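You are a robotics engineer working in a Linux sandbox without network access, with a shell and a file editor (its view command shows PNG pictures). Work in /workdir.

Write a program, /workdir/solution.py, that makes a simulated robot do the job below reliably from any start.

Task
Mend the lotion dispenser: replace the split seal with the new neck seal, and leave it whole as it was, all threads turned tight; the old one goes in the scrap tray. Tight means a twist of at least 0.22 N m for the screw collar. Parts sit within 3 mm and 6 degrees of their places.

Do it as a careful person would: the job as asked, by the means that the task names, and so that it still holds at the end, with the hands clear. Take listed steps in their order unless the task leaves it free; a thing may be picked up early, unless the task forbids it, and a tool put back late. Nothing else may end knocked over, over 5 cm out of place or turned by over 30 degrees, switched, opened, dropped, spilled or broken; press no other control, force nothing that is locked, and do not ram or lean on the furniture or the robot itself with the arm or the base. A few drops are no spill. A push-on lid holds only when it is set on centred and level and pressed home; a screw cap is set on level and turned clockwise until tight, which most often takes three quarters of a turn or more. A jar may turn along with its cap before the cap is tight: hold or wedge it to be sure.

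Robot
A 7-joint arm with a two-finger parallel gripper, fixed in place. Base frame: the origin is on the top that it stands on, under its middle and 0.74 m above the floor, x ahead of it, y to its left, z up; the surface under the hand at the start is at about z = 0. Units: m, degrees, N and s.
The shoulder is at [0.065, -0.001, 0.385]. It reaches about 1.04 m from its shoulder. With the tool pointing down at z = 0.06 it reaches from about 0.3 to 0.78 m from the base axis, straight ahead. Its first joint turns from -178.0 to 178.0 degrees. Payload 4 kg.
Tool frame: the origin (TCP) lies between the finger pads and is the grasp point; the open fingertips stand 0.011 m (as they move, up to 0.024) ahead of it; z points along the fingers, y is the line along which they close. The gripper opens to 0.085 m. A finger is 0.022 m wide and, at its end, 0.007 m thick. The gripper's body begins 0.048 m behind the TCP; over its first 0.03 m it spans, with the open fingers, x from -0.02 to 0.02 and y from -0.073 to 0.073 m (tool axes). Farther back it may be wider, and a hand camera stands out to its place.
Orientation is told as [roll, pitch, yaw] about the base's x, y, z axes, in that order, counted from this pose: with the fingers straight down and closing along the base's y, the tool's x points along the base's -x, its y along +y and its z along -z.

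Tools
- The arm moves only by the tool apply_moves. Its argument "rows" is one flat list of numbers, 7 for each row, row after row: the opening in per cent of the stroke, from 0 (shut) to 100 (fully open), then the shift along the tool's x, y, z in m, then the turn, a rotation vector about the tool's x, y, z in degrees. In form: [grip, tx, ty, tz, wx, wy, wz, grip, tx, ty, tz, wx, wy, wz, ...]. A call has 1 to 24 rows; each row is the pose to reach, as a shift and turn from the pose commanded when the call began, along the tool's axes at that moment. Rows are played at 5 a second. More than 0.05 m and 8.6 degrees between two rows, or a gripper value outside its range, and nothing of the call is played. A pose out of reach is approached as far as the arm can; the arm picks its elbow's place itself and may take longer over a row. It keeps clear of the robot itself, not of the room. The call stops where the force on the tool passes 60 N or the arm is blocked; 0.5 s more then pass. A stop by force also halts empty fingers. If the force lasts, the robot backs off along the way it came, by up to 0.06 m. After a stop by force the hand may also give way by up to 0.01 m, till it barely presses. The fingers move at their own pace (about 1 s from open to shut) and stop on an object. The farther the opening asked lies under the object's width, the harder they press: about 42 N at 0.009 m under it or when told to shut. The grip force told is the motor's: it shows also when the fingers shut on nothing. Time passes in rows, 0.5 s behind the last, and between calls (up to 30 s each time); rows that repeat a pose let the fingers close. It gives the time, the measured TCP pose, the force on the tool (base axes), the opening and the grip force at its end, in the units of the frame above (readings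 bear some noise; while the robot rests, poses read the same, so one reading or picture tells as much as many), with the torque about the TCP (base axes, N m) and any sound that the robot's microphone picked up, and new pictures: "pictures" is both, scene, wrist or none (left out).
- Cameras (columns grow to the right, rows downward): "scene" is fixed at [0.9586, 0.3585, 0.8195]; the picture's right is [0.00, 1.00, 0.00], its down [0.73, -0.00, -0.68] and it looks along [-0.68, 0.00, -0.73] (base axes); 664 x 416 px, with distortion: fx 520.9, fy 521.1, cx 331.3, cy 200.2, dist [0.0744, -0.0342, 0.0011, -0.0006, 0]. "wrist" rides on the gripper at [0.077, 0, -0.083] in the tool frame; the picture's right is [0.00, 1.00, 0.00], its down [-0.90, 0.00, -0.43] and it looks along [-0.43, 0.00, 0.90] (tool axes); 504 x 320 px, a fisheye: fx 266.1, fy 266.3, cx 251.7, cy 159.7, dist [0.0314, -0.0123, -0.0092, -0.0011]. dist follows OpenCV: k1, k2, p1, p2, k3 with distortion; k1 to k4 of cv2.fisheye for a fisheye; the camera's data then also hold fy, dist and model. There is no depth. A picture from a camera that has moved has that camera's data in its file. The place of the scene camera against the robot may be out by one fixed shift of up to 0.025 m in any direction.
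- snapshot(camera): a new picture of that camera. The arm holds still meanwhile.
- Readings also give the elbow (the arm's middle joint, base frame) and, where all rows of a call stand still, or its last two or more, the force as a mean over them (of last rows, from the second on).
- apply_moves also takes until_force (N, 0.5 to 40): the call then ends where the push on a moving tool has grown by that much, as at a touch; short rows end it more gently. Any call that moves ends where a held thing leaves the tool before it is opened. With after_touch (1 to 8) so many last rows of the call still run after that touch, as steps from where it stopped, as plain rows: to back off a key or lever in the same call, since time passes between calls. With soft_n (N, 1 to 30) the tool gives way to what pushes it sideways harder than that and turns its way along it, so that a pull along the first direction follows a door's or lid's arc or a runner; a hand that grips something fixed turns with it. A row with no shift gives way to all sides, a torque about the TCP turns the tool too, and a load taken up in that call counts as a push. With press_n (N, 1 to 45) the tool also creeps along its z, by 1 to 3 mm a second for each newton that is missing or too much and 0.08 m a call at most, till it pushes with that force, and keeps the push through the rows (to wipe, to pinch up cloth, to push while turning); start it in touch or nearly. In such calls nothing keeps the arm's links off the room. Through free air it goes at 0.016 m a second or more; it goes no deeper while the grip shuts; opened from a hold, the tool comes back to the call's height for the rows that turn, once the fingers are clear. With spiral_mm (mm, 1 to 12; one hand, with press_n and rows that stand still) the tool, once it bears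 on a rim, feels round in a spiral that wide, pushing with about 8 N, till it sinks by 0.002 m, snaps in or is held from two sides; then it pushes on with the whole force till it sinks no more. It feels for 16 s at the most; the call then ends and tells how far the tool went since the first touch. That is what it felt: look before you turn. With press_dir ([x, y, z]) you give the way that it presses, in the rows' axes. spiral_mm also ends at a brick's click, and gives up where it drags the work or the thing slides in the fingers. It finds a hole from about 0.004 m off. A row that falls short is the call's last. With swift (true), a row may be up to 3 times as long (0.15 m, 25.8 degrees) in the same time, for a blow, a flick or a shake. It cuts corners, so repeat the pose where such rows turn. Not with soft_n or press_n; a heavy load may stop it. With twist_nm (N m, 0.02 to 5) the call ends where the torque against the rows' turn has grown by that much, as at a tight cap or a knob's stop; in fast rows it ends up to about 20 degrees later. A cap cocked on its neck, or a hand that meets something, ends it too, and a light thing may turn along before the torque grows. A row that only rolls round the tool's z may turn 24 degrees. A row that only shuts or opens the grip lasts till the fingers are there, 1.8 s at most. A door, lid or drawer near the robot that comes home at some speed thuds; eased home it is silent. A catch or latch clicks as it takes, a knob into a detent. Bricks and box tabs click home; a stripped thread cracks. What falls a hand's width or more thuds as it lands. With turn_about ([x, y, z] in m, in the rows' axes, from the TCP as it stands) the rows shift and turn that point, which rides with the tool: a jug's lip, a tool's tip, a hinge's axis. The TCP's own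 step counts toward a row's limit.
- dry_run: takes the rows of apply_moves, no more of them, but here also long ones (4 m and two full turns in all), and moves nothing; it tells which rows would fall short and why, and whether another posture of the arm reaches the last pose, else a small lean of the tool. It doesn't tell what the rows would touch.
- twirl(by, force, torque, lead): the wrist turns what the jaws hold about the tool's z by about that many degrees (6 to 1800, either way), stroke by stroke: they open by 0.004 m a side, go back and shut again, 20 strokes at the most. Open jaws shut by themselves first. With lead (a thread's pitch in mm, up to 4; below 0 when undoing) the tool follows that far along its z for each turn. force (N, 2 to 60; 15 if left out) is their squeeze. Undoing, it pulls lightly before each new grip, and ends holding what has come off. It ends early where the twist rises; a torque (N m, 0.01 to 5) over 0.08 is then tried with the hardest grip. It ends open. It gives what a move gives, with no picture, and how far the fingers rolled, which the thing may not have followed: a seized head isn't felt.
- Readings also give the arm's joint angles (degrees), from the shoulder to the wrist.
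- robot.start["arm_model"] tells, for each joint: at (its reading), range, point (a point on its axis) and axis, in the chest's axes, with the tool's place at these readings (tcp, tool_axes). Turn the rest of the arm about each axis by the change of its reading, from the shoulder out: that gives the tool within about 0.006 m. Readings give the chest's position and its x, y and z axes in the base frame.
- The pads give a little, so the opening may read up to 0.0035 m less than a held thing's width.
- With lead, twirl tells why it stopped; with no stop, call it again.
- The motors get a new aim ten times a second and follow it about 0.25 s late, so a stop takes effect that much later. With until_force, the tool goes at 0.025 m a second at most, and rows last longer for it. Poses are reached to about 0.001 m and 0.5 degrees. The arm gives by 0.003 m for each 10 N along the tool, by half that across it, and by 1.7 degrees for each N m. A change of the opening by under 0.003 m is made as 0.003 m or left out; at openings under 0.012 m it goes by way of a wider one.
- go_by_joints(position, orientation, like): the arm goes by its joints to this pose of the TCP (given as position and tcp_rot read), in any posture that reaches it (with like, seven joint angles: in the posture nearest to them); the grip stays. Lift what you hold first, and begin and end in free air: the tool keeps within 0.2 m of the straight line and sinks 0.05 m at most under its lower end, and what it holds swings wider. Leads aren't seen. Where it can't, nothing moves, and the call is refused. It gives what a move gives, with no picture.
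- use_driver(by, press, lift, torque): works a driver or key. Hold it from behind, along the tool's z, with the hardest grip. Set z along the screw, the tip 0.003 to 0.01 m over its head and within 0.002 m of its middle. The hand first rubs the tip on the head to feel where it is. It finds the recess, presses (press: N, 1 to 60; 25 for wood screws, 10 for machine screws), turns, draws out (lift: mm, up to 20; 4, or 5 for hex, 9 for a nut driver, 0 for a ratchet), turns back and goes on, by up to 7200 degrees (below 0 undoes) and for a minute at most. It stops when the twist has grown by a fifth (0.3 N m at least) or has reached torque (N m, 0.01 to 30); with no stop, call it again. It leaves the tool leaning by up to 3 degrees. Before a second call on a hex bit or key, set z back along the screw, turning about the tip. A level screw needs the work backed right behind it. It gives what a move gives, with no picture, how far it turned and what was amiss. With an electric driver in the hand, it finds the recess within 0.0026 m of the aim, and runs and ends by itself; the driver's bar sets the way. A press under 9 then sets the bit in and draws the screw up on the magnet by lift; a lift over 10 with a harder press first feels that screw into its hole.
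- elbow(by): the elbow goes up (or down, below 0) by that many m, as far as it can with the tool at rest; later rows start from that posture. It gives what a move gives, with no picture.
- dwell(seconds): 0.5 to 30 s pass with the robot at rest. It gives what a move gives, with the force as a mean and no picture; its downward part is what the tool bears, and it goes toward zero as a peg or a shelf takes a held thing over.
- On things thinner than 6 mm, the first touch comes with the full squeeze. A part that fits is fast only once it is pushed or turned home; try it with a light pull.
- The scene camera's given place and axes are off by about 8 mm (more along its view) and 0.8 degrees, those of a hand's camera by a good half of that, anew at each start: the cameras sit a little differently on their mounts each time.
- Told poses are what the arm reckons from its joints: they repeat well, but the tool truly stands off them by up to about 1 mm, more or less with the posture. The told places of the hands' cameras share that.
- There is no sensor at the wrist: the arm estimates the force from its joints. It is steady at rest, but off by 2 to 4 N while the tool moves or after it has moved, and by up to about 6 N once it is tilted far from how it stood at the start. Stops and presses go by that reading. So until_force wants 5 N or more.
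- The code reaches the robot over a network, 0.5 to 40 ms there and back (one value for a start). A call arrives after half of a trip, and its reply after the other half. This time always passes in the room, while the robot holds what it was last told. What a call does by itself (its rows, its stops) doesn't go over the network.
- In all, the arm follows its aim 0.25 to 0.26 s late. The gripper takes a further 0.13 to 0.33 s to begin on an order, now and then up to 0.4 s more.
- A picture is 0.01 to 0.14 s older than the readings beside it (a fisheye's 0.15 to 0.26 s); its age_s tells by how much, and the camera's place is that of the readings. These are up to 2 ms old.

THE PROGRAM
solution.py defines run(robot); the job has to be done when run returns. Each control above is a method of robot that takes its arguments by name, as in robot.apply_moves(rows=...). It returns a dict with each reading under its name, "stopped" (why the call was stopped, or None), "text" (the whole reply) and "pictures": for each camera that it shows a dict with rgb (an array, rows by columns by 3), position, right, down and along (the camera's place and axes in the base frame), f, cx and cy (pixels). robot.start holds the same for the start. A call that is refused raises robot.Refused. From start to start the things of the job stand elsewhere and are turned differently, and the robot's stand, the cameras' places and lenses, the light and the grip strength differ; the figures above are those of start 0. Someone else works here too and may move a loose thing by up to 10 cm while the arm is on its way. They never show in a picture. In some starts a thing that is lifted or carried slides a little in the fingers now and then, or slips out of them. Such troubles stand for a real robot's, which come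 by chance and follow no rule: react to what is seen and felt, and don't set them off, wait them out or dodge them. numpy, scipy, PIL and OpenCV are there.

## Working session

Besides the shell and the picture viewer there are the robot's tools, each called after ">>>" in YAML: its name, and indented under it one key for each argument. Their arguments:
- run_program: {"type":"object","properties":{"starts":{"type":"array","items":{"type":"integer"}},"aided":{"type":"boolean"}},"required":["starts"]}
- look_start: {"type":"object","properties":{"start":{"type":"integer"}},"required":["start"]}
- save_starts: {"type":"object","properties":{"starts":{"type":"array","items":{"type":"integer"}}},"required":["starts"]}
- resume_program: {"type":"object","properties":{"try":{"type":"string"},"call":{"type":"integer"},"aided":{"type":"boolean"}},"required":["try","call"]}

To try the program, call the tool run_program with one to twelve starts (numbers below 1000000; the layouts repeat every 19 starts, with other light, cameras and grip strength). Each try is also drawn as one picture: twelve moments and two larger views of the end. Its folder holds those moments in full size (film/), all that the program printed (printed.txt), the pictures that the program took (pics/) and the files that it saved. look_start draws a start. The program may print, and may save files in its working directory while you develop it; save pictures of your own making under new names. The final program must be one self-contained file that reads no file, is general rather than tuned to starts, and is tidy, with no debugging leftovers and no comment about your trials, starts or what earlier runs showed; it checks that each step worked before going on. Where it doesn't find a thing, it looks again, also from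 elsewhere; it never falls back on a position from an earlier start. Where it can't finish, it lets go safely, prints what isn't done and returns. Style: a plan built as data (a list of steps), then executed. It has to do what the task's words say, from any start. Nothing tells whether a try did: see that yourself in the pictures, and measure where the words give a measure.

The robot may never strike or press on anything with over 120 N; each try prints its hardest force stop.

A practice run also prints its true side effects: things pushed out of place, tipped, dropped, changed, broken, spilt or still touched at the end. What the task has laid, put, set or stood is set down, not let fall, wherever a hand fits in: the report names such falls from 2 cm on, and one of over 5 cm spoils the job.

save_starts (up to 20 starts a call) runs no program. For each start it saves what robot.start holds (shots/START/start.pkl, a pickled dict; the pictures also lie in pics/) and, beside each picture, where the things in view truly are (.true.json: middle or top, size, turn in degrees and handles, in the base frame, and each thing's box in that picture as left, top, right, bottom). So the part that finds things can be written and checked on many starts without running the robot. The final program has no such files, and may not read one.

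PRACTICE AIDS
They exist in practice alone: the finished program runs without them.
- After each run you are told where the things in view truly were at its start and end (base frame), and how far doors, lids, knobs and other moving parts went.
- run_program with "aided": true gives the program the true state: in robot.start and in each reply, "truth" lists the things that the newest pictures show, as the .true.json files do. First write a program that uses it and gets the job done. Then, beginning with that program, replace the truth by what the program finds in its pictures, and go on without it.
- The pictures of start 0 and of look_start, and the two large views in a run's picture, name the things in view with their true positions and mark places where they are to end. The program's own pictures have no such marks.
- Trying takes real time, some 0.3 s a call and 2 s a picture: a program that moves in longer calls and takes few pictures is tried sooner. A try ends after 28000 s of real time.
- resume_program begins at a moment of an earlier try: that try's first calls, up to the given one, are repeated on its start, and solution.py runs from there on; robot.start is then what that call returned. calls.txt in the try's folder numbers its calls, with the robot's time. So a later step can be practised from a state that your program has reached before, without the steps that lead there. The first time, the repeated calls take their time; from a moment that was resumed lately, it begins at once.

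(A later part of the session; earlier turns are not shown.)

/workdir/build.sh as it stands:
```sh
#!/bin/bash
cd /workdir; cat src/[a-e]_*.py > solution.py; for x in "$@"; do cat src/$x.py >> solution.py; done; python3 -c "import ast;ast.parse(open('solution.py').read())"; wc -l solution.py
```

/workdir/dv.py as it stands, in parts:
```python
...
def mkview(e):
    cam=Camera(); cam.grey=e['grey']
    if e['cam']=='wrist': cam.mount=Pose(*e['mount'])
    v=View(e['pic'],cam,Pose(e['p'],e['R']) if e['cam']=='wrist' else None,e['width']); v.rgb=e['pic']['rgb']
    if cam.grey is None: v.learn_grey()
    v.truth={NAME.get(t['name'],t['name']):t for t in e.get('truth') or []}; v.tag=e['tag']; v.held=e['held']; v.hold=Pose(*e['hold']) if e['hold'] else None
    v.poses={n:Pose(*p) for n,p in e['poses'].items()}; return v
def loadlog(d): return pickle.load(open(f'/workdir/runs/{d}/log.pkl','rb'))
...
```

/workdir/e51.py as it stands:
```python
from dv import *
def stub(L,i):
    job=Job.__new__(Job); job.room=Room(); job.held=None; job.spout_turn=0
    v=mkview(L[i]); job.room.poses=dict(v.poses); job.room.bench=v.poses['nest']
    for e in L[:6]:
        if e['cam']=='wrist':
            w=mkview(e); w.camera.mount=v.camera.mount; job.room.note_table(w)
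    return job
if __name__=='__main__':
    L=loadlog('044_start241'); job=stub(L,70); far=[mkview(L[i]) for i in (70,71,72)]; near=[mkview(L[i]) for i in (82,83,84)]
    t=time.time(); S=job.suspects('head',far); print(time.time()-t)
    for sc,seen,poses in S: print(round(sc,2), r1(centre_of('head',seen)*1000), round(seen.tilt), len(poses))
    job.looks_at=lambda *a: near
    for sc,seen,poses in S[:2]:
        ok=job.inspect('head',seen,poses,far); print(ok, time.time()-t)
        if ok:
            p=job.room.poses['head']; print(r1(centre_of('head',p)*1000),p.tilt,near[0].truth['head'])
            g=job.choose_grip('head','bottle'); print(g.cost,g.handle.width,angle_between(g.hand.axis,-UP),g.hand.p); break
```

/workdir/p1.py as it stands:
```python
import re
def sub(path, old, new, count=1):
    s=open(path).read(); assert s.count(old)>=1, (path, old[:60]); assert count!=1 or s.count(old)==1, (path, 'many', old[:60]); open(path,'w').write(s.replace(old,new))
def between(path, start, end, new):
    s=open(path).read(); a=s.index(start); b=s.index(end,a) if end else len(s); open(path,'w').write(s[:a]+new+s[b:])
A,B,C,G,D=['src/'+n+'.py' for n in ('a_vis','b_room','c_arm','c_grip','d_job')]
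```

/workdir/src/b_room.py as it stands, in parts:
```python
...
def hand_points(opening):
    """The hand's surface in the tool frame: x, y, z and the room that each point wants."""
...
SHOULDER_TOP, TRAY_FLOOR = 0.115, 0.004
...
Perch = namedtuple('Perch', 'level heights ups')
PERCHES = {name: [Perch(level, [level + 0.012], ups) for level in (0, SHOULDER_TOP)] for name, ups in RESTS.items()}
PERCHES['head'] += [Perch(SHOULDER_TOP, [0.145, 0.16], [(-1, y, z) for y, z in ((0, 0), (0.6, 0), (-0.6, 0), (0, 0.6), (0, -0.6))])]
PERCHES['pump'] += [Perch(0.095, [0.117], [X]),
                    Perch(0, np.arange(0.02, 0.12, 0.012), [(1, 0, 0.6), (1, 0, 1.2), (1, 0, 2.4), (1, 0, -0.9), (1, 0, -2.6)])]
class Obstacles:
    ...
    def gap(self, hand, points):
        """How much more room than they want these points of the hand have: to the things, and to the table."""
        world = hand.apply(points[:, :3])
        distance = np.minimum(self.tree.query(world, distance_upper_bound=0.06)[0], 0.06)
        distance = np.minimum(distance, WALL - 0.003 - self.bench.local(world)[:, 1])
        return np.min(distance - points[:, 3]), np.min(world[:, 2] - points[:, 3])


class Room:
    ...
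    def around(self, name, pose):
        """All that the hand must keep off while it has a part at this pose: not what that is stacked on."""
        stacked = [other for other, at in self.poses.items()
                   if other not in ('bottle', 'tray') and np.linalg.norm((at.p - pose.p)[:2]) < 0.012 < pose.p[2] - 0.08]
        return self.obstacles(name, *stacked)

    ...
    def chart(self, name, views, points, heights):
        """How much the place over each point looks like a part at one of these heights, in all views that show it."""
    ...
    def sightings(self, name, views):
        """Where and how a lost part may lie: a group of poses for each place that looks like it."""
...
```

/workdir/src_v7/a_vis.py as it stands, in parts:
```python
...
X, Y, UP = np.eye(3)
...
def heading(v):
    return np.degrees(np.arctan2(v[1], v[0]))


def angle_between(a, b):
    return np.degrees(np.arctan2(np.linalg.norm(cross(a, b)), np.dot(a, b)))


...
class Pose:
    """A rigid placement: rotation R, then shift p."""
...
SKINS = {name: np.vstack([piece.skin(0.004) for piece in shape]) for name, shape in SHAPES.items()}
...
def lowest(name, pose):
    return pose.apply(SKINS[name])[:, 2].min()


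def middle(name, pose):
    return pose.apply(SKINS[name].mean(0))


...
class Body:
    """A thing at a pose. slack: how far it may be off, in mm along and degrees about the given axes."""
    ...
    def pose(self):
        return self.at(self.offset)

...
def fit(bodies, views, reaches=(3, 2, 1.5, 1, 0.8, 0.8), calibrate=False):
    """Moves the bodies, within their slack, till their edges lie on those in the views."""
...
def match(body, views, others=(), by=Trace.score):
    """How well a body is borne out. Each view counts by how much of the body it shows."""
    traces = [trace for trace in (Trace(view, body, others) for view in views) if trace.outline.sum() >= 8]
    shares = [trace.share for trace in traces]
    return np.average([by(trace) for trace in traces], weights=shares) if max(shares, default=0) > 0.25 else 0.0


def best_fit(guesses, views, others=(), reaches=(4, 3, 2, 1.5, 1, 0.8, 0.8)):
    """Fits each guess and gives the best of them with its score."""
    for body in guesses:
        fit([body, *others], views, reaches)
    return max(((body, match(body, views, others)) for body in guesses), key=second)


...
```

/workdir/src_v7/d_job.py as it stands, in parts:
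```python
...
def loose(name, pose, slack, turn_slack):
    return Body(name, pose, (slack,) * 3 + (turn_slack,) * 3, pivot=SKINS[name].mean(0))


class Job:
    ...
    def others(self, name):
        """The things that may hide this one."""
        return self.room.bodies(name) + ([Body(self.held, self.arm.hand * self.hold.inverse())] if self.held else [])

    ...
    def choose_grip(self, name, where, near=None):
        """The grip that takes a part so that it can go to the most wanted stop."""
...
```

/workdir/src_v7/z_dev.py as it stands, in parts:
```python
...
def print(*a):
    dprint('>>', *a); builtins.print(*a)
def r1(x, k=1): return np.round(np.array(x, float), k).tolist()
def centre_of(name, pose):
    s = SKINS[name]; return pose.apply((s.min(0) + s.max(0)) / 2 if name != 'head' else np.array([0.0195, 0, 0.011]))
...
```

```bash
cd /workdir; cat > e52.py <<'E'
from e51 import *
L=loadlog('044_start241'); job=stub(L,70); far=[mkview(L[i]) for i in (70,71,72)]; near=[mkview(L[i]) for i in (82,83,84)]
print(near[0].truth['head'])
room=job.room
for level,heights,ups in PERCHES['head']:
    centre=room.poses['bottle'].p; reach=0.1
    cells = centre + np.moveaxis(np.mgrid[-reach:reach:0.0025, -reach:reach:0.0025, 0:1][..., 0], 0, 2)
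    ch=room.chart('head',far,cells.reshape(-1,3),heights); print(level,heights,(ch>0.5).sum(),ch.max())
for g in room.sightings('head',far):
    print([(r1(centre_of('head',p)*1000,0),round(p.tilt)) for p in g])
    b,s=best_fit([loose('head',p,6,8) for p in g],far,job.others('head'),(4,3,2,1.5,1)); print(s,r1(centre_of('head',b.pose)*1000,0),b.pose.tilt)
# true pose by brute force
rng=np.random.default_rng(0); res=[]
t=time.time()
for R in Rotation.random(150,random_state=1).as_matrix():
    p=Pose(np.array([0.462,-0.022,0.16])-R@SKINS['head'].mean(0),R)
    b=loose('head',p,8,20); fit([b,*job.others('head')],far,(6,4,3,2,1.5,1)); res.append((match(b,far,job.others('head')),b.pose))
res.sort(key=first,reverse=True); print(time.time()-t)
for s,p in res[:6]: print(round(s,2),r1(centre_of('head',p)*1000,0),round(p.tilt),r1(p.R[2],2),r1(middle('head',p)*1000,0), round(match(Body('head',p),near,job.others('head')),2))
E
python3 e52.py
```

```text
{'name': 'pump head', 'centre': [0.47, -0.016, 0.147], 'size': [0.065, 0.026, 0.022], 'yaw': 4.0, 'tilt': 69, 'foot_top_z': [0.112, 0.182]}
0 [0.012] 161 1.0
0.115 [0.127] 22 1.0
0.115 [0.145, 0.16] 43 1.0
[([424.0, -42.0, 11.0], 96), ([433.0, -42.0, 11.0], 0), ([433.0, -42.0, 11.0], 180), ([429.0, -37.0, 11.0], 96), ([419.0, -47.0, 11.0], 0), ([419.0, -47.0, 11.0], 180)]
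0.0 [424.0, -39.0, 11.0] 94.50947344820274
[([426.0, -40.0, 11.0], 96), ([433.0, -40.0, 11.0], 0), ([433.0, -40.0, 11.0], 180), ([432.0, -37.0, 11.0], 96), ([439.0, -42.0, 11.0], 96), ([427.0, -45.0, 11.0], 0)]
0.0 [426.0, -39.0, 11.0] 94.86177870036906
[([471.0, -21.0, 126.0], 180), ([471.0, -21.0, 126.0], 0), ([476.0, -24.0, 126.0], 96), ([466.0, -19.0, 126.0], 96), ([448.0, -27.0, 126.0], 96), ([451.0, -31.0, 126.0], 180)]
0.23689048174476082 [447.0, -25.0, 123.0] 88.2849613719313
[([460.0, -24.0, 149.0], 90), ([460.0, -24.0, 149.0], 90), ([461.0, -25.0, 149.0], 90), ([460.0, -25.0, 149.0], 90), ([460.0, -27.0, 149.0], 90), ([460.0, -25.0, 149.0], 90)]
0.44139839901308126 [463.0, -22.0, 151.0] 87.9512585613573
19.683149814605713
0.7 [458.0, -20.0, 149.0] 107 [-0.94, 0.15, -0.3] [459.0, -16.0, 152.0] 0.42
0.66 [459.0, -22.0, 147.0] 90 [-0.92, -0.38, 0.01] [462.0, -21.0, 151.0] 0.3
0.64 [465.0, -26.0, 150.0] 105 [-0.81, 0.52, -0.26] [462.0, -23.0, 153.0] 0.51
0.64 [458.0, -20.0, 145.0] 103 [-0.96, 0.19, -0.22] [459.0, -16.0, 149.0] 0.41
0.63 [468.0, -19.0, 146.0] 98 [-0.93, -0.34, -0.14] [467.0, -16.0, 150.0] 0.37
0.62 [461.0, -20.0, 146.0] 87 [-0.96, -0.29, 0.06] [463.0, -20.0, 151.0] 0.3
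```

```bash
cd /workdir; cat > e53.py <<'E'
from e51 import *
L=loadlog('044_start241'); job=stub(L,70); far=[mkview(L[i]) for i in (70,71,72)]; near=[mkview(L[i]) for i in (82,83,84)]
res=[]; oth=job.others('head')
t=time.time()
for R in Rotation.random(1500,random_state=1).as_matrix():
    if abs(angle_between(R[:,2],UP)-69)>8 or R[2,0]>-0.6: continue
    p=Pose(np.array([0.47,-0.016,0.147])-R@np.array([0.0195, 0, 0.011]),R)
    b=loose('head',p,8,20); fit([b,*oth],far+near,(6,4,3,2,1.5,1)); res.append((match(b,near,oth),b.pose))
res.sort(key=first,reverse=True); print(time.time()-t,len(res))
for s,p in res[:4]: print(round(s,2),r1(centre_of('head',p)*1000,0),round(p.tilt),r1(p.R[2],2),r1(middle('head',p)*1000,0), round(match(Body('head',p),far,oth),2), lowest('head',p))
p=res[0][1]; job.room.poses['head']=p
try:
    g=job.choose_grip('head','bottle'); print(g.cost,g.handle.width,angle_between(g.hand.axis,-UP),g.hand.p)
except Trouble as e: print(e)
E
python3 e53.py
```

```text
15.273013830184937 56
0.83 [470.0, -15.0, 147.0] 70 [-0.94, 0.02, 0.35] [470.0, -15.0, 152.0] 0.77 0.11641048692936827
0.83 [470.0, -15.0, 147.0] 70 [-0.94, 0.02, 0.35] [470.0, -15.0, 152.0] 0.77 0.1163805566398335
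0.82 [470.0, -15.0, 147.0] 70 [-0.94, 0.04, 0.35] [470.0, -15.0, 152.0] 0.78 0.11639168440958012
0.58 [469.0, -14.0, 147.0] 69 [-0.93, -0.08, 0.35] [470.0, -14.0, 152.0] 0.6 0.11596754243628093
350.56991787730936 0.026 15.748197325855624 [ 0.47325551 -0.0115134   0.18460007]
```

```bash
cd /workdir; python3 - <<'E'
from p1 import *
sub(B,"""PERCHES['head'] += [Perch(SHOULDER_TOP, [0.145, 0.16], [(-1, y, z) for y, z in ((0, 0), (0.6, 0), (-0.6, 0), (0, 0.6), (0, -0.6))])]
""","")
E
cat > e54.py <<'E'
from e51 import *
for run,i,name,where in (('044_start243',65,'head','bottle'),('044_start225',15,'head','table'),('044_start225',56,'old seal','tray')):
    L=loadlog(run); job=stub(L,i); t=time.time()
    try:
        g=job.choose_grip(name,where); ob=job.room.around(name,job.room.poses[name])
        print(run,i,round(g.cost),g.handle.width,'lean',round(angle_between(g.hand.axis,-UP)),r1(g.hand.p*1000),'closing',round(heading(g.hand.R[:,1])),'gap',r1(np.array(ob.gap(g.hand,hand_points(g.handle.open)))*1000),r1(np.array(ob.gap(g.hand,hand_points(g.handle.width)))*1000),round(time.time()-t,1))
    except Trouble as e: print(run,i,e,time.time()-t)
E
python3 e54.py; cat e47.py; python3 e47.py 036_start318 036_start319 036_start320 036_start321 036_start322 036_start324 | cut -c1-250
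```

```text
044_start243 65 344 0.008 lean 35 [589.2, -94.1, 41.2] closing -146 gap [1.0, 13.7] [0.4, 13.6] 12.5
044_start225 15 45 0.026 lean 10 [507.7, 122.4, 29.2] closing -94 gap [10.8, 5.6] [11.1, 2.7] 0.3
044_start225 56 32 0.045 lean 0 [527.8, -1.6, 24.4] closing -165 gap [5.1, 3.7] [4.1, 1.5] 0.7
from dv import *
seen=set()
for run in sys.argv[1:]:
    log=loadlog(run); V=[mkview(e) for e in log[:7]]
    job=Job.__new__(Job); job.room=room=Room(); job.held=None; job.spout_turn=0
    for v in V[:6]: v.camera=V[6].camera; room.note_table(v)
    P={n:Pose(*p) for n,p in next(e for e in log if e['tag'].startswith('head'))['poses'].items()}; room.bench=P['nest']; room.poses=P; o=[]
    for name in ('head','collar'):
        g=job.choose_grip(name,'table'); job.held=name; job.hold=g.hold; job.handle=g.handle; del P[name]
        st,h=job.choose_stop('table'); job.held=None; P[name]=job.room.poses[name]=upright(st.pose.p,0,(h*g.hold.inverse()).yaw)
        o.append('%4d %4d'%tuple(room.bench.local(st.pose.p)[:2]*1000)+f' tilt {st.pose.tilt:.0f} lean {angle_between(h.axis,-UP):.0f} strain {strain(h,room.bench):.0f} gap {room.around(name,st.pose).gap(h,hand_points(g.handle.open))[0]*1000:.0f}')
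    for name,where in (('pump','stand'),('new seal','bottle')):
        g=job.choose_grip(name,where); o.append(f'{name} {angle_between(g.hand.axis,-UP):.0f} {g.cost:.0f}')
        if name=='pump': P['pump']=upright(P['stand'].p,STAND_TOP); del P['old seal']
    print(run[-3:],'v%.2f'%(room.bench.R[:,1]@room.bench.p),' | '.join(o))
318 v0.06    0 -165 tilt 0 lean 0 strain 0 gap 26 |  -79 -200 tilt 0 lean 0 strain 0 gap 33 | pump 10 25 | new seal 0 0
319 v0.01    1 -165 tilt 0 lean 0 strain 0 gap 24 |  -88 -170 tilt 0 lean 0 strain 0 gap 40 | pump 10 33 | new seal 0 0
320 v0.11  215    8 tilt 0 lean 0 strain 0 gap 42 |    0 -164 tilt 0 lean 0 strain 0 gap 29 | pump 15 49 | new seal 0 1
321 v0.06  -54  166 tilt 0 lean 0 strain 0 gap 16 |    4 -165 tilt 0 lean 0 strain 0 gap 31 | pump 0 0 | new seal 0 8
322 v0.21  -50  164 tilt 0 lean 0 strain 0 gap 26 | -135  143 tilt 0 lean 0 strain 0 gap 38 | pump 0 0 | new seal 0 0
324 v0.16  -90  164 tilt 0 lean 0 strain 0 gap 21 | -170  129 tilt 0 lean 0 strain 0 gap 47 | pump 0 0 | new seal 0 2
```

```bash
cd /workdir; ./build.sh z_dev
```

```text
1978 solution.py
```

>>> run_program:
  starts: [330,331,332,333,334,335,336,337,338,339,340,341]

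```text
start 330: the program ran to its end; ended at 517 s after 264 calls; force stops 0; side effects: none; picture: runs/045_start330/film.png
truly, at the start (base frame, m): neck seal middle [0.577, -0.088, 0.008], turned 32.0 degrees; lotion pump middle [0.45, 0.06, 0.12], turned 0.0 degrees; screw collar middle [0.45, 0.06, 0.135], turned 0.0 degrees; pump head middle [0.47, 0.06, 0.189], turned 0.0 degrees; scrap top [0.682, 0.072, 0.004], turned -44.0 degrees; bulk lotion bottle middle [0.45, 0.06, 0.069], turned 0.0 degrees; scrap tray middle [0.682, 0.072, 0.011], turned -44.0 degrees
truly, at the end (base frame, m): lotion pump middle [0.45, 0.059, 0.119], turned -3.0 degrees; screw collar middle [0.45, 0.059, 0.135], turned 112.0 degrees; pump head middle [0.47, 0.059, 0.189], turned -1.0 degrees; split seal middle [0.683, 0.072, 0.012], turned -3.0 degrees; scrap top [0.682, 0.072, 0.004], turned -44.0 degrees; bulk lotion bottle middle [0.45, 0.059, 0.069], turned -1.0 degrees; scrap tray middle [0.682, 0.072, 0.011], turned -44.0 degrees; dispenser leaflet middle [0.638, 0.348, 0.133], turned 1.0 degrees
The dispenser is mended.

start 331: the program ran to its end; ended at 513 s after 262 calls; force stops 0; side effects: none; picture: runs/045_start331/film.png
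truly, at the start (base frame, m): neck seal middle [0.543, -0.022, 0.008], turned -74.0 degrees; lotion pump middle [0.4, 0.11, 0.12], turned 0.0 degrees; screw collar middle [0.4, 0.11, 0.135], turned 0.0 degrees; pump head middle [0.42, 0.11, 0.189], turned 0.0 degrees; scrap top [0.669, 0.127, 0.004], turned -176.0 degrees; bulk lotion bottle middle [0.4, 0.11, 0.069], turned 0.0 degrees; dispenser leaflet middle [0.718, 0.364, 0.133], turned 3.0 degrees; scrap tray middle [0.669, 0.127, 0.011], turned -176.0 degrees
truly, at the end (base frame, m): lotion pump middle [0.4, 0.109, 0.119], turned 4.0 degrees; screw collar middle [0.4, 0.11, 0.135], turned 132.0 degrees; pump head middle [0.42, 0.109, 0.189], turned -1.0 degrees; split seal middle [0.67, 0.13, 0.012], turned 39.0 degrees; scrap top [0.669, 0.127, 0.004], turned -176.0 degrees; bulk lotion bottle middle [0.4, 0.11, 0.069], turned -1.0 degrees; scrap tray middle [0.669, 0.127, 0.011], turned -176.0 degrees
The dispenser is mended.

start 332: the program ran to its end; ended at 508 s after 263 calls; force stops 0; side effects: none; picture: runs/045_start332/film.png
truly, at the start (base frame, m): neck seal middle [0.285, 0.628, 0.008], turned -98.0 degrees; lotion pump middle [0.17, 0.537, 0.12], turned 45.0 degrees; screw collar middle [0.17, 0.537, 0.135], turned 45.0 degrees; pump head middle [0.184, 0.551, 0.189], turned 45.0 degrees; scrap top [0.428, 0.663, 0.004], turned 71.0 degrees; bulk lotion bottle middle [0.17, 0.537, 0.069], turned 45.0 degrees
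truly, at the end (base frame, m): lotion pump middle [0.17, 0.537, 0.119], turned 45.0 degrees; screw collar middle [0.17, 0.538, 0.135], turned 170.0 degrees; pump head middle [0.184, 0.551, 0.189], turned 43.0 degrees; split seal middle [0.428, 0.664, 0.012], turned 12.0 degrees; scrap top [0.427, 0.664, 0.004], turned 71.0 degrees; bulk lotion bottle middle [0.17, 0.538, 0.069], turned 44.0 degrees; scrap tray middle [0.427, 0.664, 0.011], turned 71.0 degrees
The dispenser is mended.

start 333: the program ran to its end; ended at 496 s after 261 calls; force stops 0; side effects: none; picture: runs/045_start333/film.png
truly, at the start (base frame, m): neck seal middle [0.532, -0.077, 0.008], turned -34.0 degrees; lotion pump middle [0.45, 0.11, 0.12], turned 0.0 degrees; screw collar middle [0.45, 0.11, 0.135], turned 0.0 degrees; pump head middle [0.47, 0.11, 0.189], turned 0.0 degrees; scrap top [0.729, 0.105, 0.004], turned 23.0 degrees; bulk lotion bottle middle [0.45, 0.11, 0.069], turned 0.0 degrees; scrap tray middle [0.729, 0.105, 0.011], turned 23.0 degrees
truly, at the end (base frame, m): lotion pump middle [0.45, 0.109, 0.119], turned -2.0 degrees; screw collar middle [0.45, 0.109, 0.135], turned 110.0 degrees; pump head middle [0.47, 0.108, 0.189], turned -1.0 degrees; split seal middle [0.73, 0.105, 0.012], turned -51.0 degrees; scrap top [0.728, 0.106, 0.004], turned 23.0 degrees; bulk lotion bottle middle [0.45, 0.109, 0.069], turned -1.0 degrees; dispenser leaflet middle [0.673, 0.323, 0.133], turned -2.0 degrees; scrap tray middle [0.728, 0.106, 0.011], turned 23.0 degrees
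The dispenser is mended.

start 334: the program ran to its end; ended at 504 s after 269 calls; force stops 0; side effects: none; picture: runs/045_start334/film.png
truly, at the start (base frame, m): neck seal middle [0.623, 0.035, 0.008], turned -124.0 degrees; lotion pump middle [0.5, 0.16, 0.12], turned 0.0 degrees; screw collar middle [0.5, 0.16, 0.135], turned 0.0 degrees; pump head middle [0.52, 0.16, 0.189], turned 0.0 degrees; scrap top [0.735, 0.157, 0.004], turned -136.0 degrees; bulk lotion bottle middle [0.5, 0.16, 0.069], turned 0.0 degrees; scrap tray middle [0.735, 0.157, 0.011], turned -136.0 degrees
truly, at the end (base frame, m): lotion pump middle [0.5, 0.159, 0.119], turned 1.0 degrees; screw collar middle [0.5, 0.159, 0.135], turned 127.0 degrees; pump head middle [0.519, 0.159, 0.189], turned 0.0 degrees; split seal middle [0.737, 0.156, 0.012], turned -33.0 degrees; scrap top [0.735, 0.157, 0.004], turned -136.0 degrees; bulk lotion bottle middle [0.5, 0.159, 0.069], turned 1.0 degrees; scrap tray middle [0.735, 0.157, 0.011], turned -136.0 degrees
The dispenser is mended.

start 335: the program ran to its end; ended at 501 s after 272 calls; force stops 0; side effects: none; picture: runs/045_start335/film.png
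truly, at the start (base frame, m): neck seal middle [0.457, 0.565, 0.008], turned -15.0 degrees; lotion pump middle [0.24, 0.537, 0.12], turned 45.0 degrees; screw collar middle [0.24, 0.537, 0.135], turned 45.0 degrees; pump head middle [0.254, 0.551, 0.189], turned 45.0 degrees; scrap top [0.367, 0.662, 0.004], turned 37.0 degrees; bulk lotion bottle middle [0.24, 0.537, 0.069], turned 45.0 degrees
truly, at the end (base frame, m): lotion pump middle [0.241, 0.539, 0.119], turned 45.0 degrees; screw collar middle [0.241, 0.538, 0.135], turned 174.0 degrees; pump head middle [0.255, 0.552, 0.189], turned 45.0 degrees; split seal middle [0.367, 0.664, 0.012], turned 67.0 degrees; scrap top [0.367, 0.662, 0.004], turned 37.0 degrees; bulk lotion bottle middle [0.241, 0.538, 0.069], turned 46.0 degrees; scrap tray middle [0.367, 0.662, 0.011], turned 37.0 degrees; dispenser leaflet middle [0.224, 0.819, 0.133], turned 53.0 degrees
The dispenser is mended.

start 336: the program ran to its end; ended at 498 s after 264 calls; force stops 0; side effects: none; picture: runs/045_start336/film.png
truly, at the start (base frame, m): neck seal middle [0.504, -0.105, 0.008], turned 111.0 degrees; lotion pump middle [0.45, 0.01, 0.12], turned 0.0 degrees; screw collar middle [0.45, 0.01, 0.135], turned 0.0 degrees; pump head middle [0.47, 0.01, 0.189], turned 0.0 degrees; scrap top [0.606, 0.025, 0.004], turned 77.0 degrees; bulk lotion bottle middle [0.45, 0.01, 0.069], turned 0.0 degrees; scrap tray middle [0.606, 0.025, 0.011], turned 77.0 degrees
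truly, at the end (base frame, m): lotion pump middle [0.45, 0.009, 0.119], turned 0.0 degrees; screw collar middle [0.45, 0.009, 0.135], turned 119.0 degrees; pump head middle [0.469, 0.009, 0.189], turned -1.0 degrees; split seal middle [0.607, 0.026, 0.012], turned 1.0 degrees; scrap top [0.606, 0.025, 0.004], turned 77.0 degrees; bulk lotion bottle middle [0.45, 0.009, 0.069], turned -1.0 degrees; scrap tray middle [0.606, 0.025, 0.011], turned 77.0 degrees; dispenser leaflet middle [0.749, 0.223, 0.133], turned 1.0 degrees
The dispenser is mended.

start 337: the program ran to its end; ended at 579 s after 304 calls; force stops 0; side effects: none; picture: runs/045_start337/film.png
truly, at the start (base frame, m): neck seal middle [0.574, -0.028, 0.008], turned -119.0 degrees; lotion pump middle [0.45, 0.06, 0.12], turned 0.0 degrees; screw collar middle [0.45, 0.06, 0.135], turned 0.0 degrees; pump head middle [0.47, 0.06, 0.189], turned 0.0 degrees; scrap top [0.683, 0.094, 0.004], turned 163.0 degrees; bulk lotion bottle middle [0.45, 0.06, 0.069], turned 0.0 degrees; scrap tray middle [0.683, 0.094, 0.011], turned 163.0 degrees
truly, at the end (base frame, m): lotion pump middle [0.45, 0.06, 0.119], turned 13.0 degrees; screw collar middle [0.45, 0.059, 0.135], turned 124.0 degrees; pump head middle [0.469, 0.059, 0.189], turned -2.0 degrees; split seal middle [0.685, 0.095, 0.012], turned 29.0 degrees; scrap top [0.684, 0.094, 0.004], turned 163.0 degrees; bulk lotion bottle middle [0.45, 0.059, 0.069], turned -1.0 degrees; scrap tray middle [0.684, 0.094, 0.011], turned 163.0 degrees
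  pump: it has slipped out of the fingers
The dispenser is mended.

start 338: the program ran to its end; ended at 492 s after 266 calls; force stops 0; side effects: none; picture: runs/045_start338/film.png
truly, at the start (base frame, m): neck seal middle [0.625, -0.01, 0.008], turned -2.0 degrees; lotion pump middle [0.45, 0.01, 0.12], turned 0.0 degrees; screw collar middle [0.45, 0.01, 0.135], turned 0.0 degrees; pump head middle [0.47, 0.01, 0.189], turned 0.0 degrees; scrap top [0.652, -0.134, 0.004], turned 18.0 degrees; bulk lotion bottle middle [0.45, 0.01, 0.069], turned 0.0 degrees
truly, at the end (base frame, m): lotion pump middle [0.451, 0.009, 0.119], turned 0.0 degrees; screw collar middle [0.45, 0.009, 0.135], turned 117.0 degrees; pump head middle [0.471, 0.009, 0.189], turned 0.0 degrees; split seal middle [0.654, -0.135, 0.012], turned -48.0 degrees; scrap top [0.652, -0.134, 0.004], turned 18.0 degrees; bulk lotion bottle middle [0.45, 0.009, 0.069], turned 0.0 degrees; scrap tray middle [0.652, -0.134, 0.011], turned 18.0 degrees; dispenser leaflet middle [0.732, 0.268, 0.133], turned -10.0 degrees
The dispenser is mended.

start 339: the program ran to its end; ended at 506 s after 264 calls; force stops 0; side effects: none; picture: runs/045_start339/film.png
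truly, at the start (base frame, m): neck seal middle [0.548, 0.047, 0.008], turned -24.0 degrees; lotion pump middle [0.4, 0.11, 0.12], turned 0.0 degrees; screw collar middle [0.4, 0.11, 0.135], turned 0.0 degrees; pump head middle [0.42, 0.11, 0.189], turned 0.0 degrees; scrap top [0.591, -0.073, 0.004], turned 64.0 degrees; bulk lotion bottle middle [0.4, 0.11, 0.069], turned 0.0 degrees; scrap tray middle [0.591, -0.073, 0.011], turned 64.0 degrees; dispenser leaflet middle [0.598, 0.34, 0.133], turned 7.0 degrees
truly, at the end (base frame, m): lotion pump middle [0.4, 0.109, 0.119], turned -1.0 degrees; screw collar middle [0.4, 0.11, 0.135], turned 123.0 degrees; pump head middle [0.419, 0.109, 0.189], turned -2.0 degrees; split seal middle [0.592, -0.073, 0.012], turned -23.0 degrees; scrap top [0.591, -0.073, 0.004], turned 64.0 degrees; bulk lotion bottle middle [0.4, 0.11, 0.069], turned -1.0 degrees; dispenser leaflet middle [0.598, 0.34, 0.133], turned 7.0 degrees; scrap tray middle [0.591, -0.073, 0.011], turned 64.0 degrees
The dispenser is mended.

start 340: the program ran to its end; ended at 488 s after 267 calls; force stops 0; side effects: none; picture: runs/045_start340/film.png
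truly, at the start (base frame, m): neck seal middle [0.36, 0.509, 0.008], turned -130.0 degrees; lotion pump middle [0.311, 0.396, 0.12], turned 45.0 degrees; screw collar middle [0.311, 0.396, 0.135], turned 45.0 degrees; pump head middle [0.325, 0.41, 0.189], turned 45.0 degrees; scrap top [0.498, 0.552, 0.004], turned -41.0 degrees; bulk lotion bottle middle [0.311, 0.396, 0.069], turned 45.0 degrees
truly, at the end (base frame, m): lotion pump middle [0.311, 0.395, 0.119], turned 44.0 degrees; screw collar middle [0.311, 0.396, 0.135], turned 173.0 degrees; pump head middle [0.325, 0.409, 0.189], turned 43.0 degrees; split seal middle [0.5, 0.552, 0.012], turned 40.0 degrees; scrap top [0.498, 0.552, 0.004], turned -41.0 degrees; bulk lotion bottle middle [0.311, 0.396, 0.069], turned 44.0 degrees; scrap tray middle [0.498, 0.552, 0.011], turned -41.0 degrees; dispenser leaflet middle [0.374, 0.752, 0.133], turned 39.0 degrees
The dispenser is mended.

start 341: the program ran to its end; ended at 478 s after 263 calls; force stops 0; side effects: none; picture: runs/045_start341/film.png
truly, at the start (base frame, m): neck seal middle [0.689, 0.256, 0.008], turned 52.0 degrees; lotion pump middle [0.55, 0.21, 0.12], turned 0.0 degrees; screw collar middle [0.55, 0.21, 0.135], turned 0.0 degrees; pump head middle [0.57, 0.21, 0.189], turned 0.0 degrees; scrap top [0.759, 0.13, 0.004], turned 56.0 degrees
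truly, at the end (base frame, m): lotion pump middle [0.55, 0.21, 0.119], turned -1.0 degrees; screw collar middle [0.55, 0.21, 0.135], turned 132.0 degrees; pump head middle [0.57, 0.209, 0.189], turned -2.0 degrees; split seal middle [0.761, 0.13, 0.012], turned -12.0 degrees; scrap top [0.759, 0.13, 0.004], turned 56.0 degrees; bulk lotion bottle middle [0.55, 0.21, 0.069], turned -2.0 degrees; scrap tray middle [0.759, 0.13, 0.011], turned 56.0 degrees; dispenser leaflet middle [0.863, 0.421, 0.133], turned -5.0 degrees
The dispenser is mended.
```

```bash
cd /workdir; cp -r src src_v8; grep -l CRASH runs/045_*/dev.txt; ./build.sh; awk 'length>120{print FILENAME":"FNR": "length}' src/[a-e]_*.py | wc -l; awk 'length>120{print FILENAME":"FNR": "$0}' src/[a-e]_*.py; cat > unused.py <<'E'
import ast,re,collections
s=open('solution.py').read(); t=ast.parse(s)
loads=collections.Counter()
for n in ast.walk(t):
    if isinstance(n,ast.Name) and isinstance(n.ctx,ast.Load): loads[n.id]+=1
    if isinstance(n,ast.Attribute) and isinstance(n.ctx,ast.Load): loads[n.attr]+=1
for n in ast.walk(t):
    if isinstance(n,(ast.FunctionDef,ast.ClassDef)) and not loads[n.name] and not n.name.startswith('__'): print('def',n.name)
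    if isinstance(n,ast.Attribute) and isinstance(n.ctx,ast.Store) and not loads[n.attr]: print('attr',n.attr)
    if isinstance(n,ast.alias) and not loads[n.asname or n.name]: print('import',n.name)
for n in t.body:
    if isinstance(n,ast.Assign):
        for m in ast.walk(n):
            if isinstance(m,ast.Name) and isinstance(m.ctx,ast.Store) and not loads[m.id]: print('global',m.id)
for f in ast.walk(t):
    if isinstance(f,ast.FunctionDef):
        st={m.id for m in ast.walk(f) if isinstance(m,ast.Name) and isinstance(m.ctx,ast.Store)}|{a.arg for a in f.args.args}
        ld={m.id for m in ast.walk(f) if isinstance(m,ast.Name) and isinstance(m.ctx,ast.Load)}
        if st-ld-{'_','self'}: print('local',f.name,st-ld-{'_','self'})
E
python3 unused.py
```

```text
1900 solution.py
29
src/a_vis.py:205:     'bottle': [Lathe([(0, 5), (20, 5), (20, 95), (18.5, 103), (14, 109), (8, 113.5), (0, 115)], 'cream', spread=(45, 35))],
src/a_vis.py:286:                 'green': lambda: ramp(-a - 1.5 * np.maximum(b, 0) - 0.3 * np.minimum(b, 0), 0.1, 0.3) * ramp(-a, 0.05, 0.15),
src/a_vis.py:291:                 'cream': lambda: ramp(-b, 0.04, 0.1) * ramp(b, -0.4, -0.3) * ramp(a, -0.12, -0.05) * ramp(light, -0.5, -0.25),
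src/a_vis.py:337:         link = (abs(x) < 0.015) & (abs(y) > half + 0.002) & (abs(y) < half + 0.02 + 0.9 * (tip - 0.02 - z)) & (z < tip - 0.016)
src/a_vis.py:338:         return pad | link | (abs(x) < 0.021) & (abs(y) < 0.075) & (z < tip - 0.043) & ((abs(y) > half - 0.004) | (z < -0.046))
src/a_vis.py:342:     return np.concatenate([cv2.remap(image, part[..., 0], part[..., 1], cv2.INTER_LINEAR, borderMode=cv2.BORDER_REPLICATE)
src/a_vis.py:385:         ray = world[:, None] + unit(toward)[:, None] * np.minimum(RAY_STEPS, np.linalg.norm(toward, axis=1)[:, None, None])
src/a_vis.py:398:         self.normal = normal * np.sign(np.sum(normal * (view.project(world + outward) - self.pixels), 1) + 1e-12)[:, None]
src/a_vis.py:590:     return angle_between(a.axis, b.axis) > (20 if name == 'pump' else 45) or name == 'head' and angle_between(a.R[:, 0], b.R[:, 0]) > 45
src/b_room.py:30: PEDESTAL = np.vstack([block((-0.06, 0.13), (-0.14, 0.19), (0, 0.108), 0.01), block((0.01, 0.11), (-0.05, 0.05), (0.1, 0.4), 0.02)])
src/b_room.py:36:                     Perch(0, np.arange(0.02, 0.12, 0.012), [(1, 0, 0.6), (1, 0, 1.2), (1, 0, 2.4), (1, 0, -0.9), (1, 0, -2.6)])]
src/b_room.py:122:                    if other not in ('bottle', 'tray') and np.linalg.norm((at.p - pose.p)[:2]) < 0.012 < pose.p[2] - 0.08]
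src/b_room.py:126:         """A bare spot near the bottle: with room around it, in easy reach, and more or less shy of the table's open edge."""
src/c_arm.py:62:     """How far the arm keeps from the bench's wall and shelf. Except on the way up, the elbow stays out from under it."""
src/c_arm.py:130:         self.note(self.call('apply_moves', rows=self.rows(poses), **options), None if 'press_n' in options else poses[-1])
src/c_arm.py:172:         """Goes straight toward a pose. Where the grip has given way for a moment, goes on if the thing is still held."""
src/c_grip.py:25:     'head': [spare(Pose(0.011 * UP, RADIAL), -0.011, 0.011, 0.022, 25), spare(Pose(0.0164 * UP, RADIAL), 0.022, 0.044, 0.008, 42)],
src/c_grip.py:27:     'pump': [spare(Pose(), -0.037, 0.0, 0.026, 34), spare(Pose(), -0.075, -0.049, 0.008, 56), spare(Pose(), -0.095, -0.073, 0.008, 67)],
src/c_grip.py:48:     """Holds whose pads close across a handle, with their costs. Those that differ only by a shift come as one family."""
src/c_grip.py:61:         cost = 60 * (1 - firm) + 20 * ramp(-beside, -0.006, -0.002) + np.linalg.norm(shifts, axis=1) / MM + min(abs(twist), 30)
src/d_job.py:13: TWISTS = (-20, -15, -10, -5, 5, 10, 15, 20)  # turns of the head that are tried, since a fit does not find them by itself
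src/d_job.py:172:                 if not any(np.linalg.norm(seen.p - other.p) < 0.015 and not unlike(name, seen, other) for other in rejected):
src/d_job.py:200:         """Looks closely from three sides at a part seen from afar, and takes the pose that is borne out best, if any is."""
src/d_job.py:216:         best = max(map(fitted, [seen, *poses, *(pose.shifted(point - middle(name, pose)) for pose in poses)]), key=first)
src/d_job.py:409:         """Goes to a pose, gently if a part is held. Where the arm gets cramped on the way, goes again in another posture."""
src/d_job.py:421:         """Goes high over the bottle and untwists the arm there. A move by the joints swings wide, so none is made low down."""
src/d_job.py:629:             pose, score = self.refit('neck', self.looks_at(self.room.poses['neck'].p + 0.133 * UP, 0.07, [facing]), on_table(3))
src/d_job.py:650:         """Turns the collar till it is tight and sees that it has gone all the way down. One that is cocked is set on anew."""
src/d_job.py:677:         poses['bottle'], _ = self.refit('bottle', views, on_table(0.3, 3), upright(poses['collar'].p, 0, poses['bottle'].yaw))
def run
local run {'label'}
local table {'count'}
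local search {'score'}
local choose_stop {'cost'}
```

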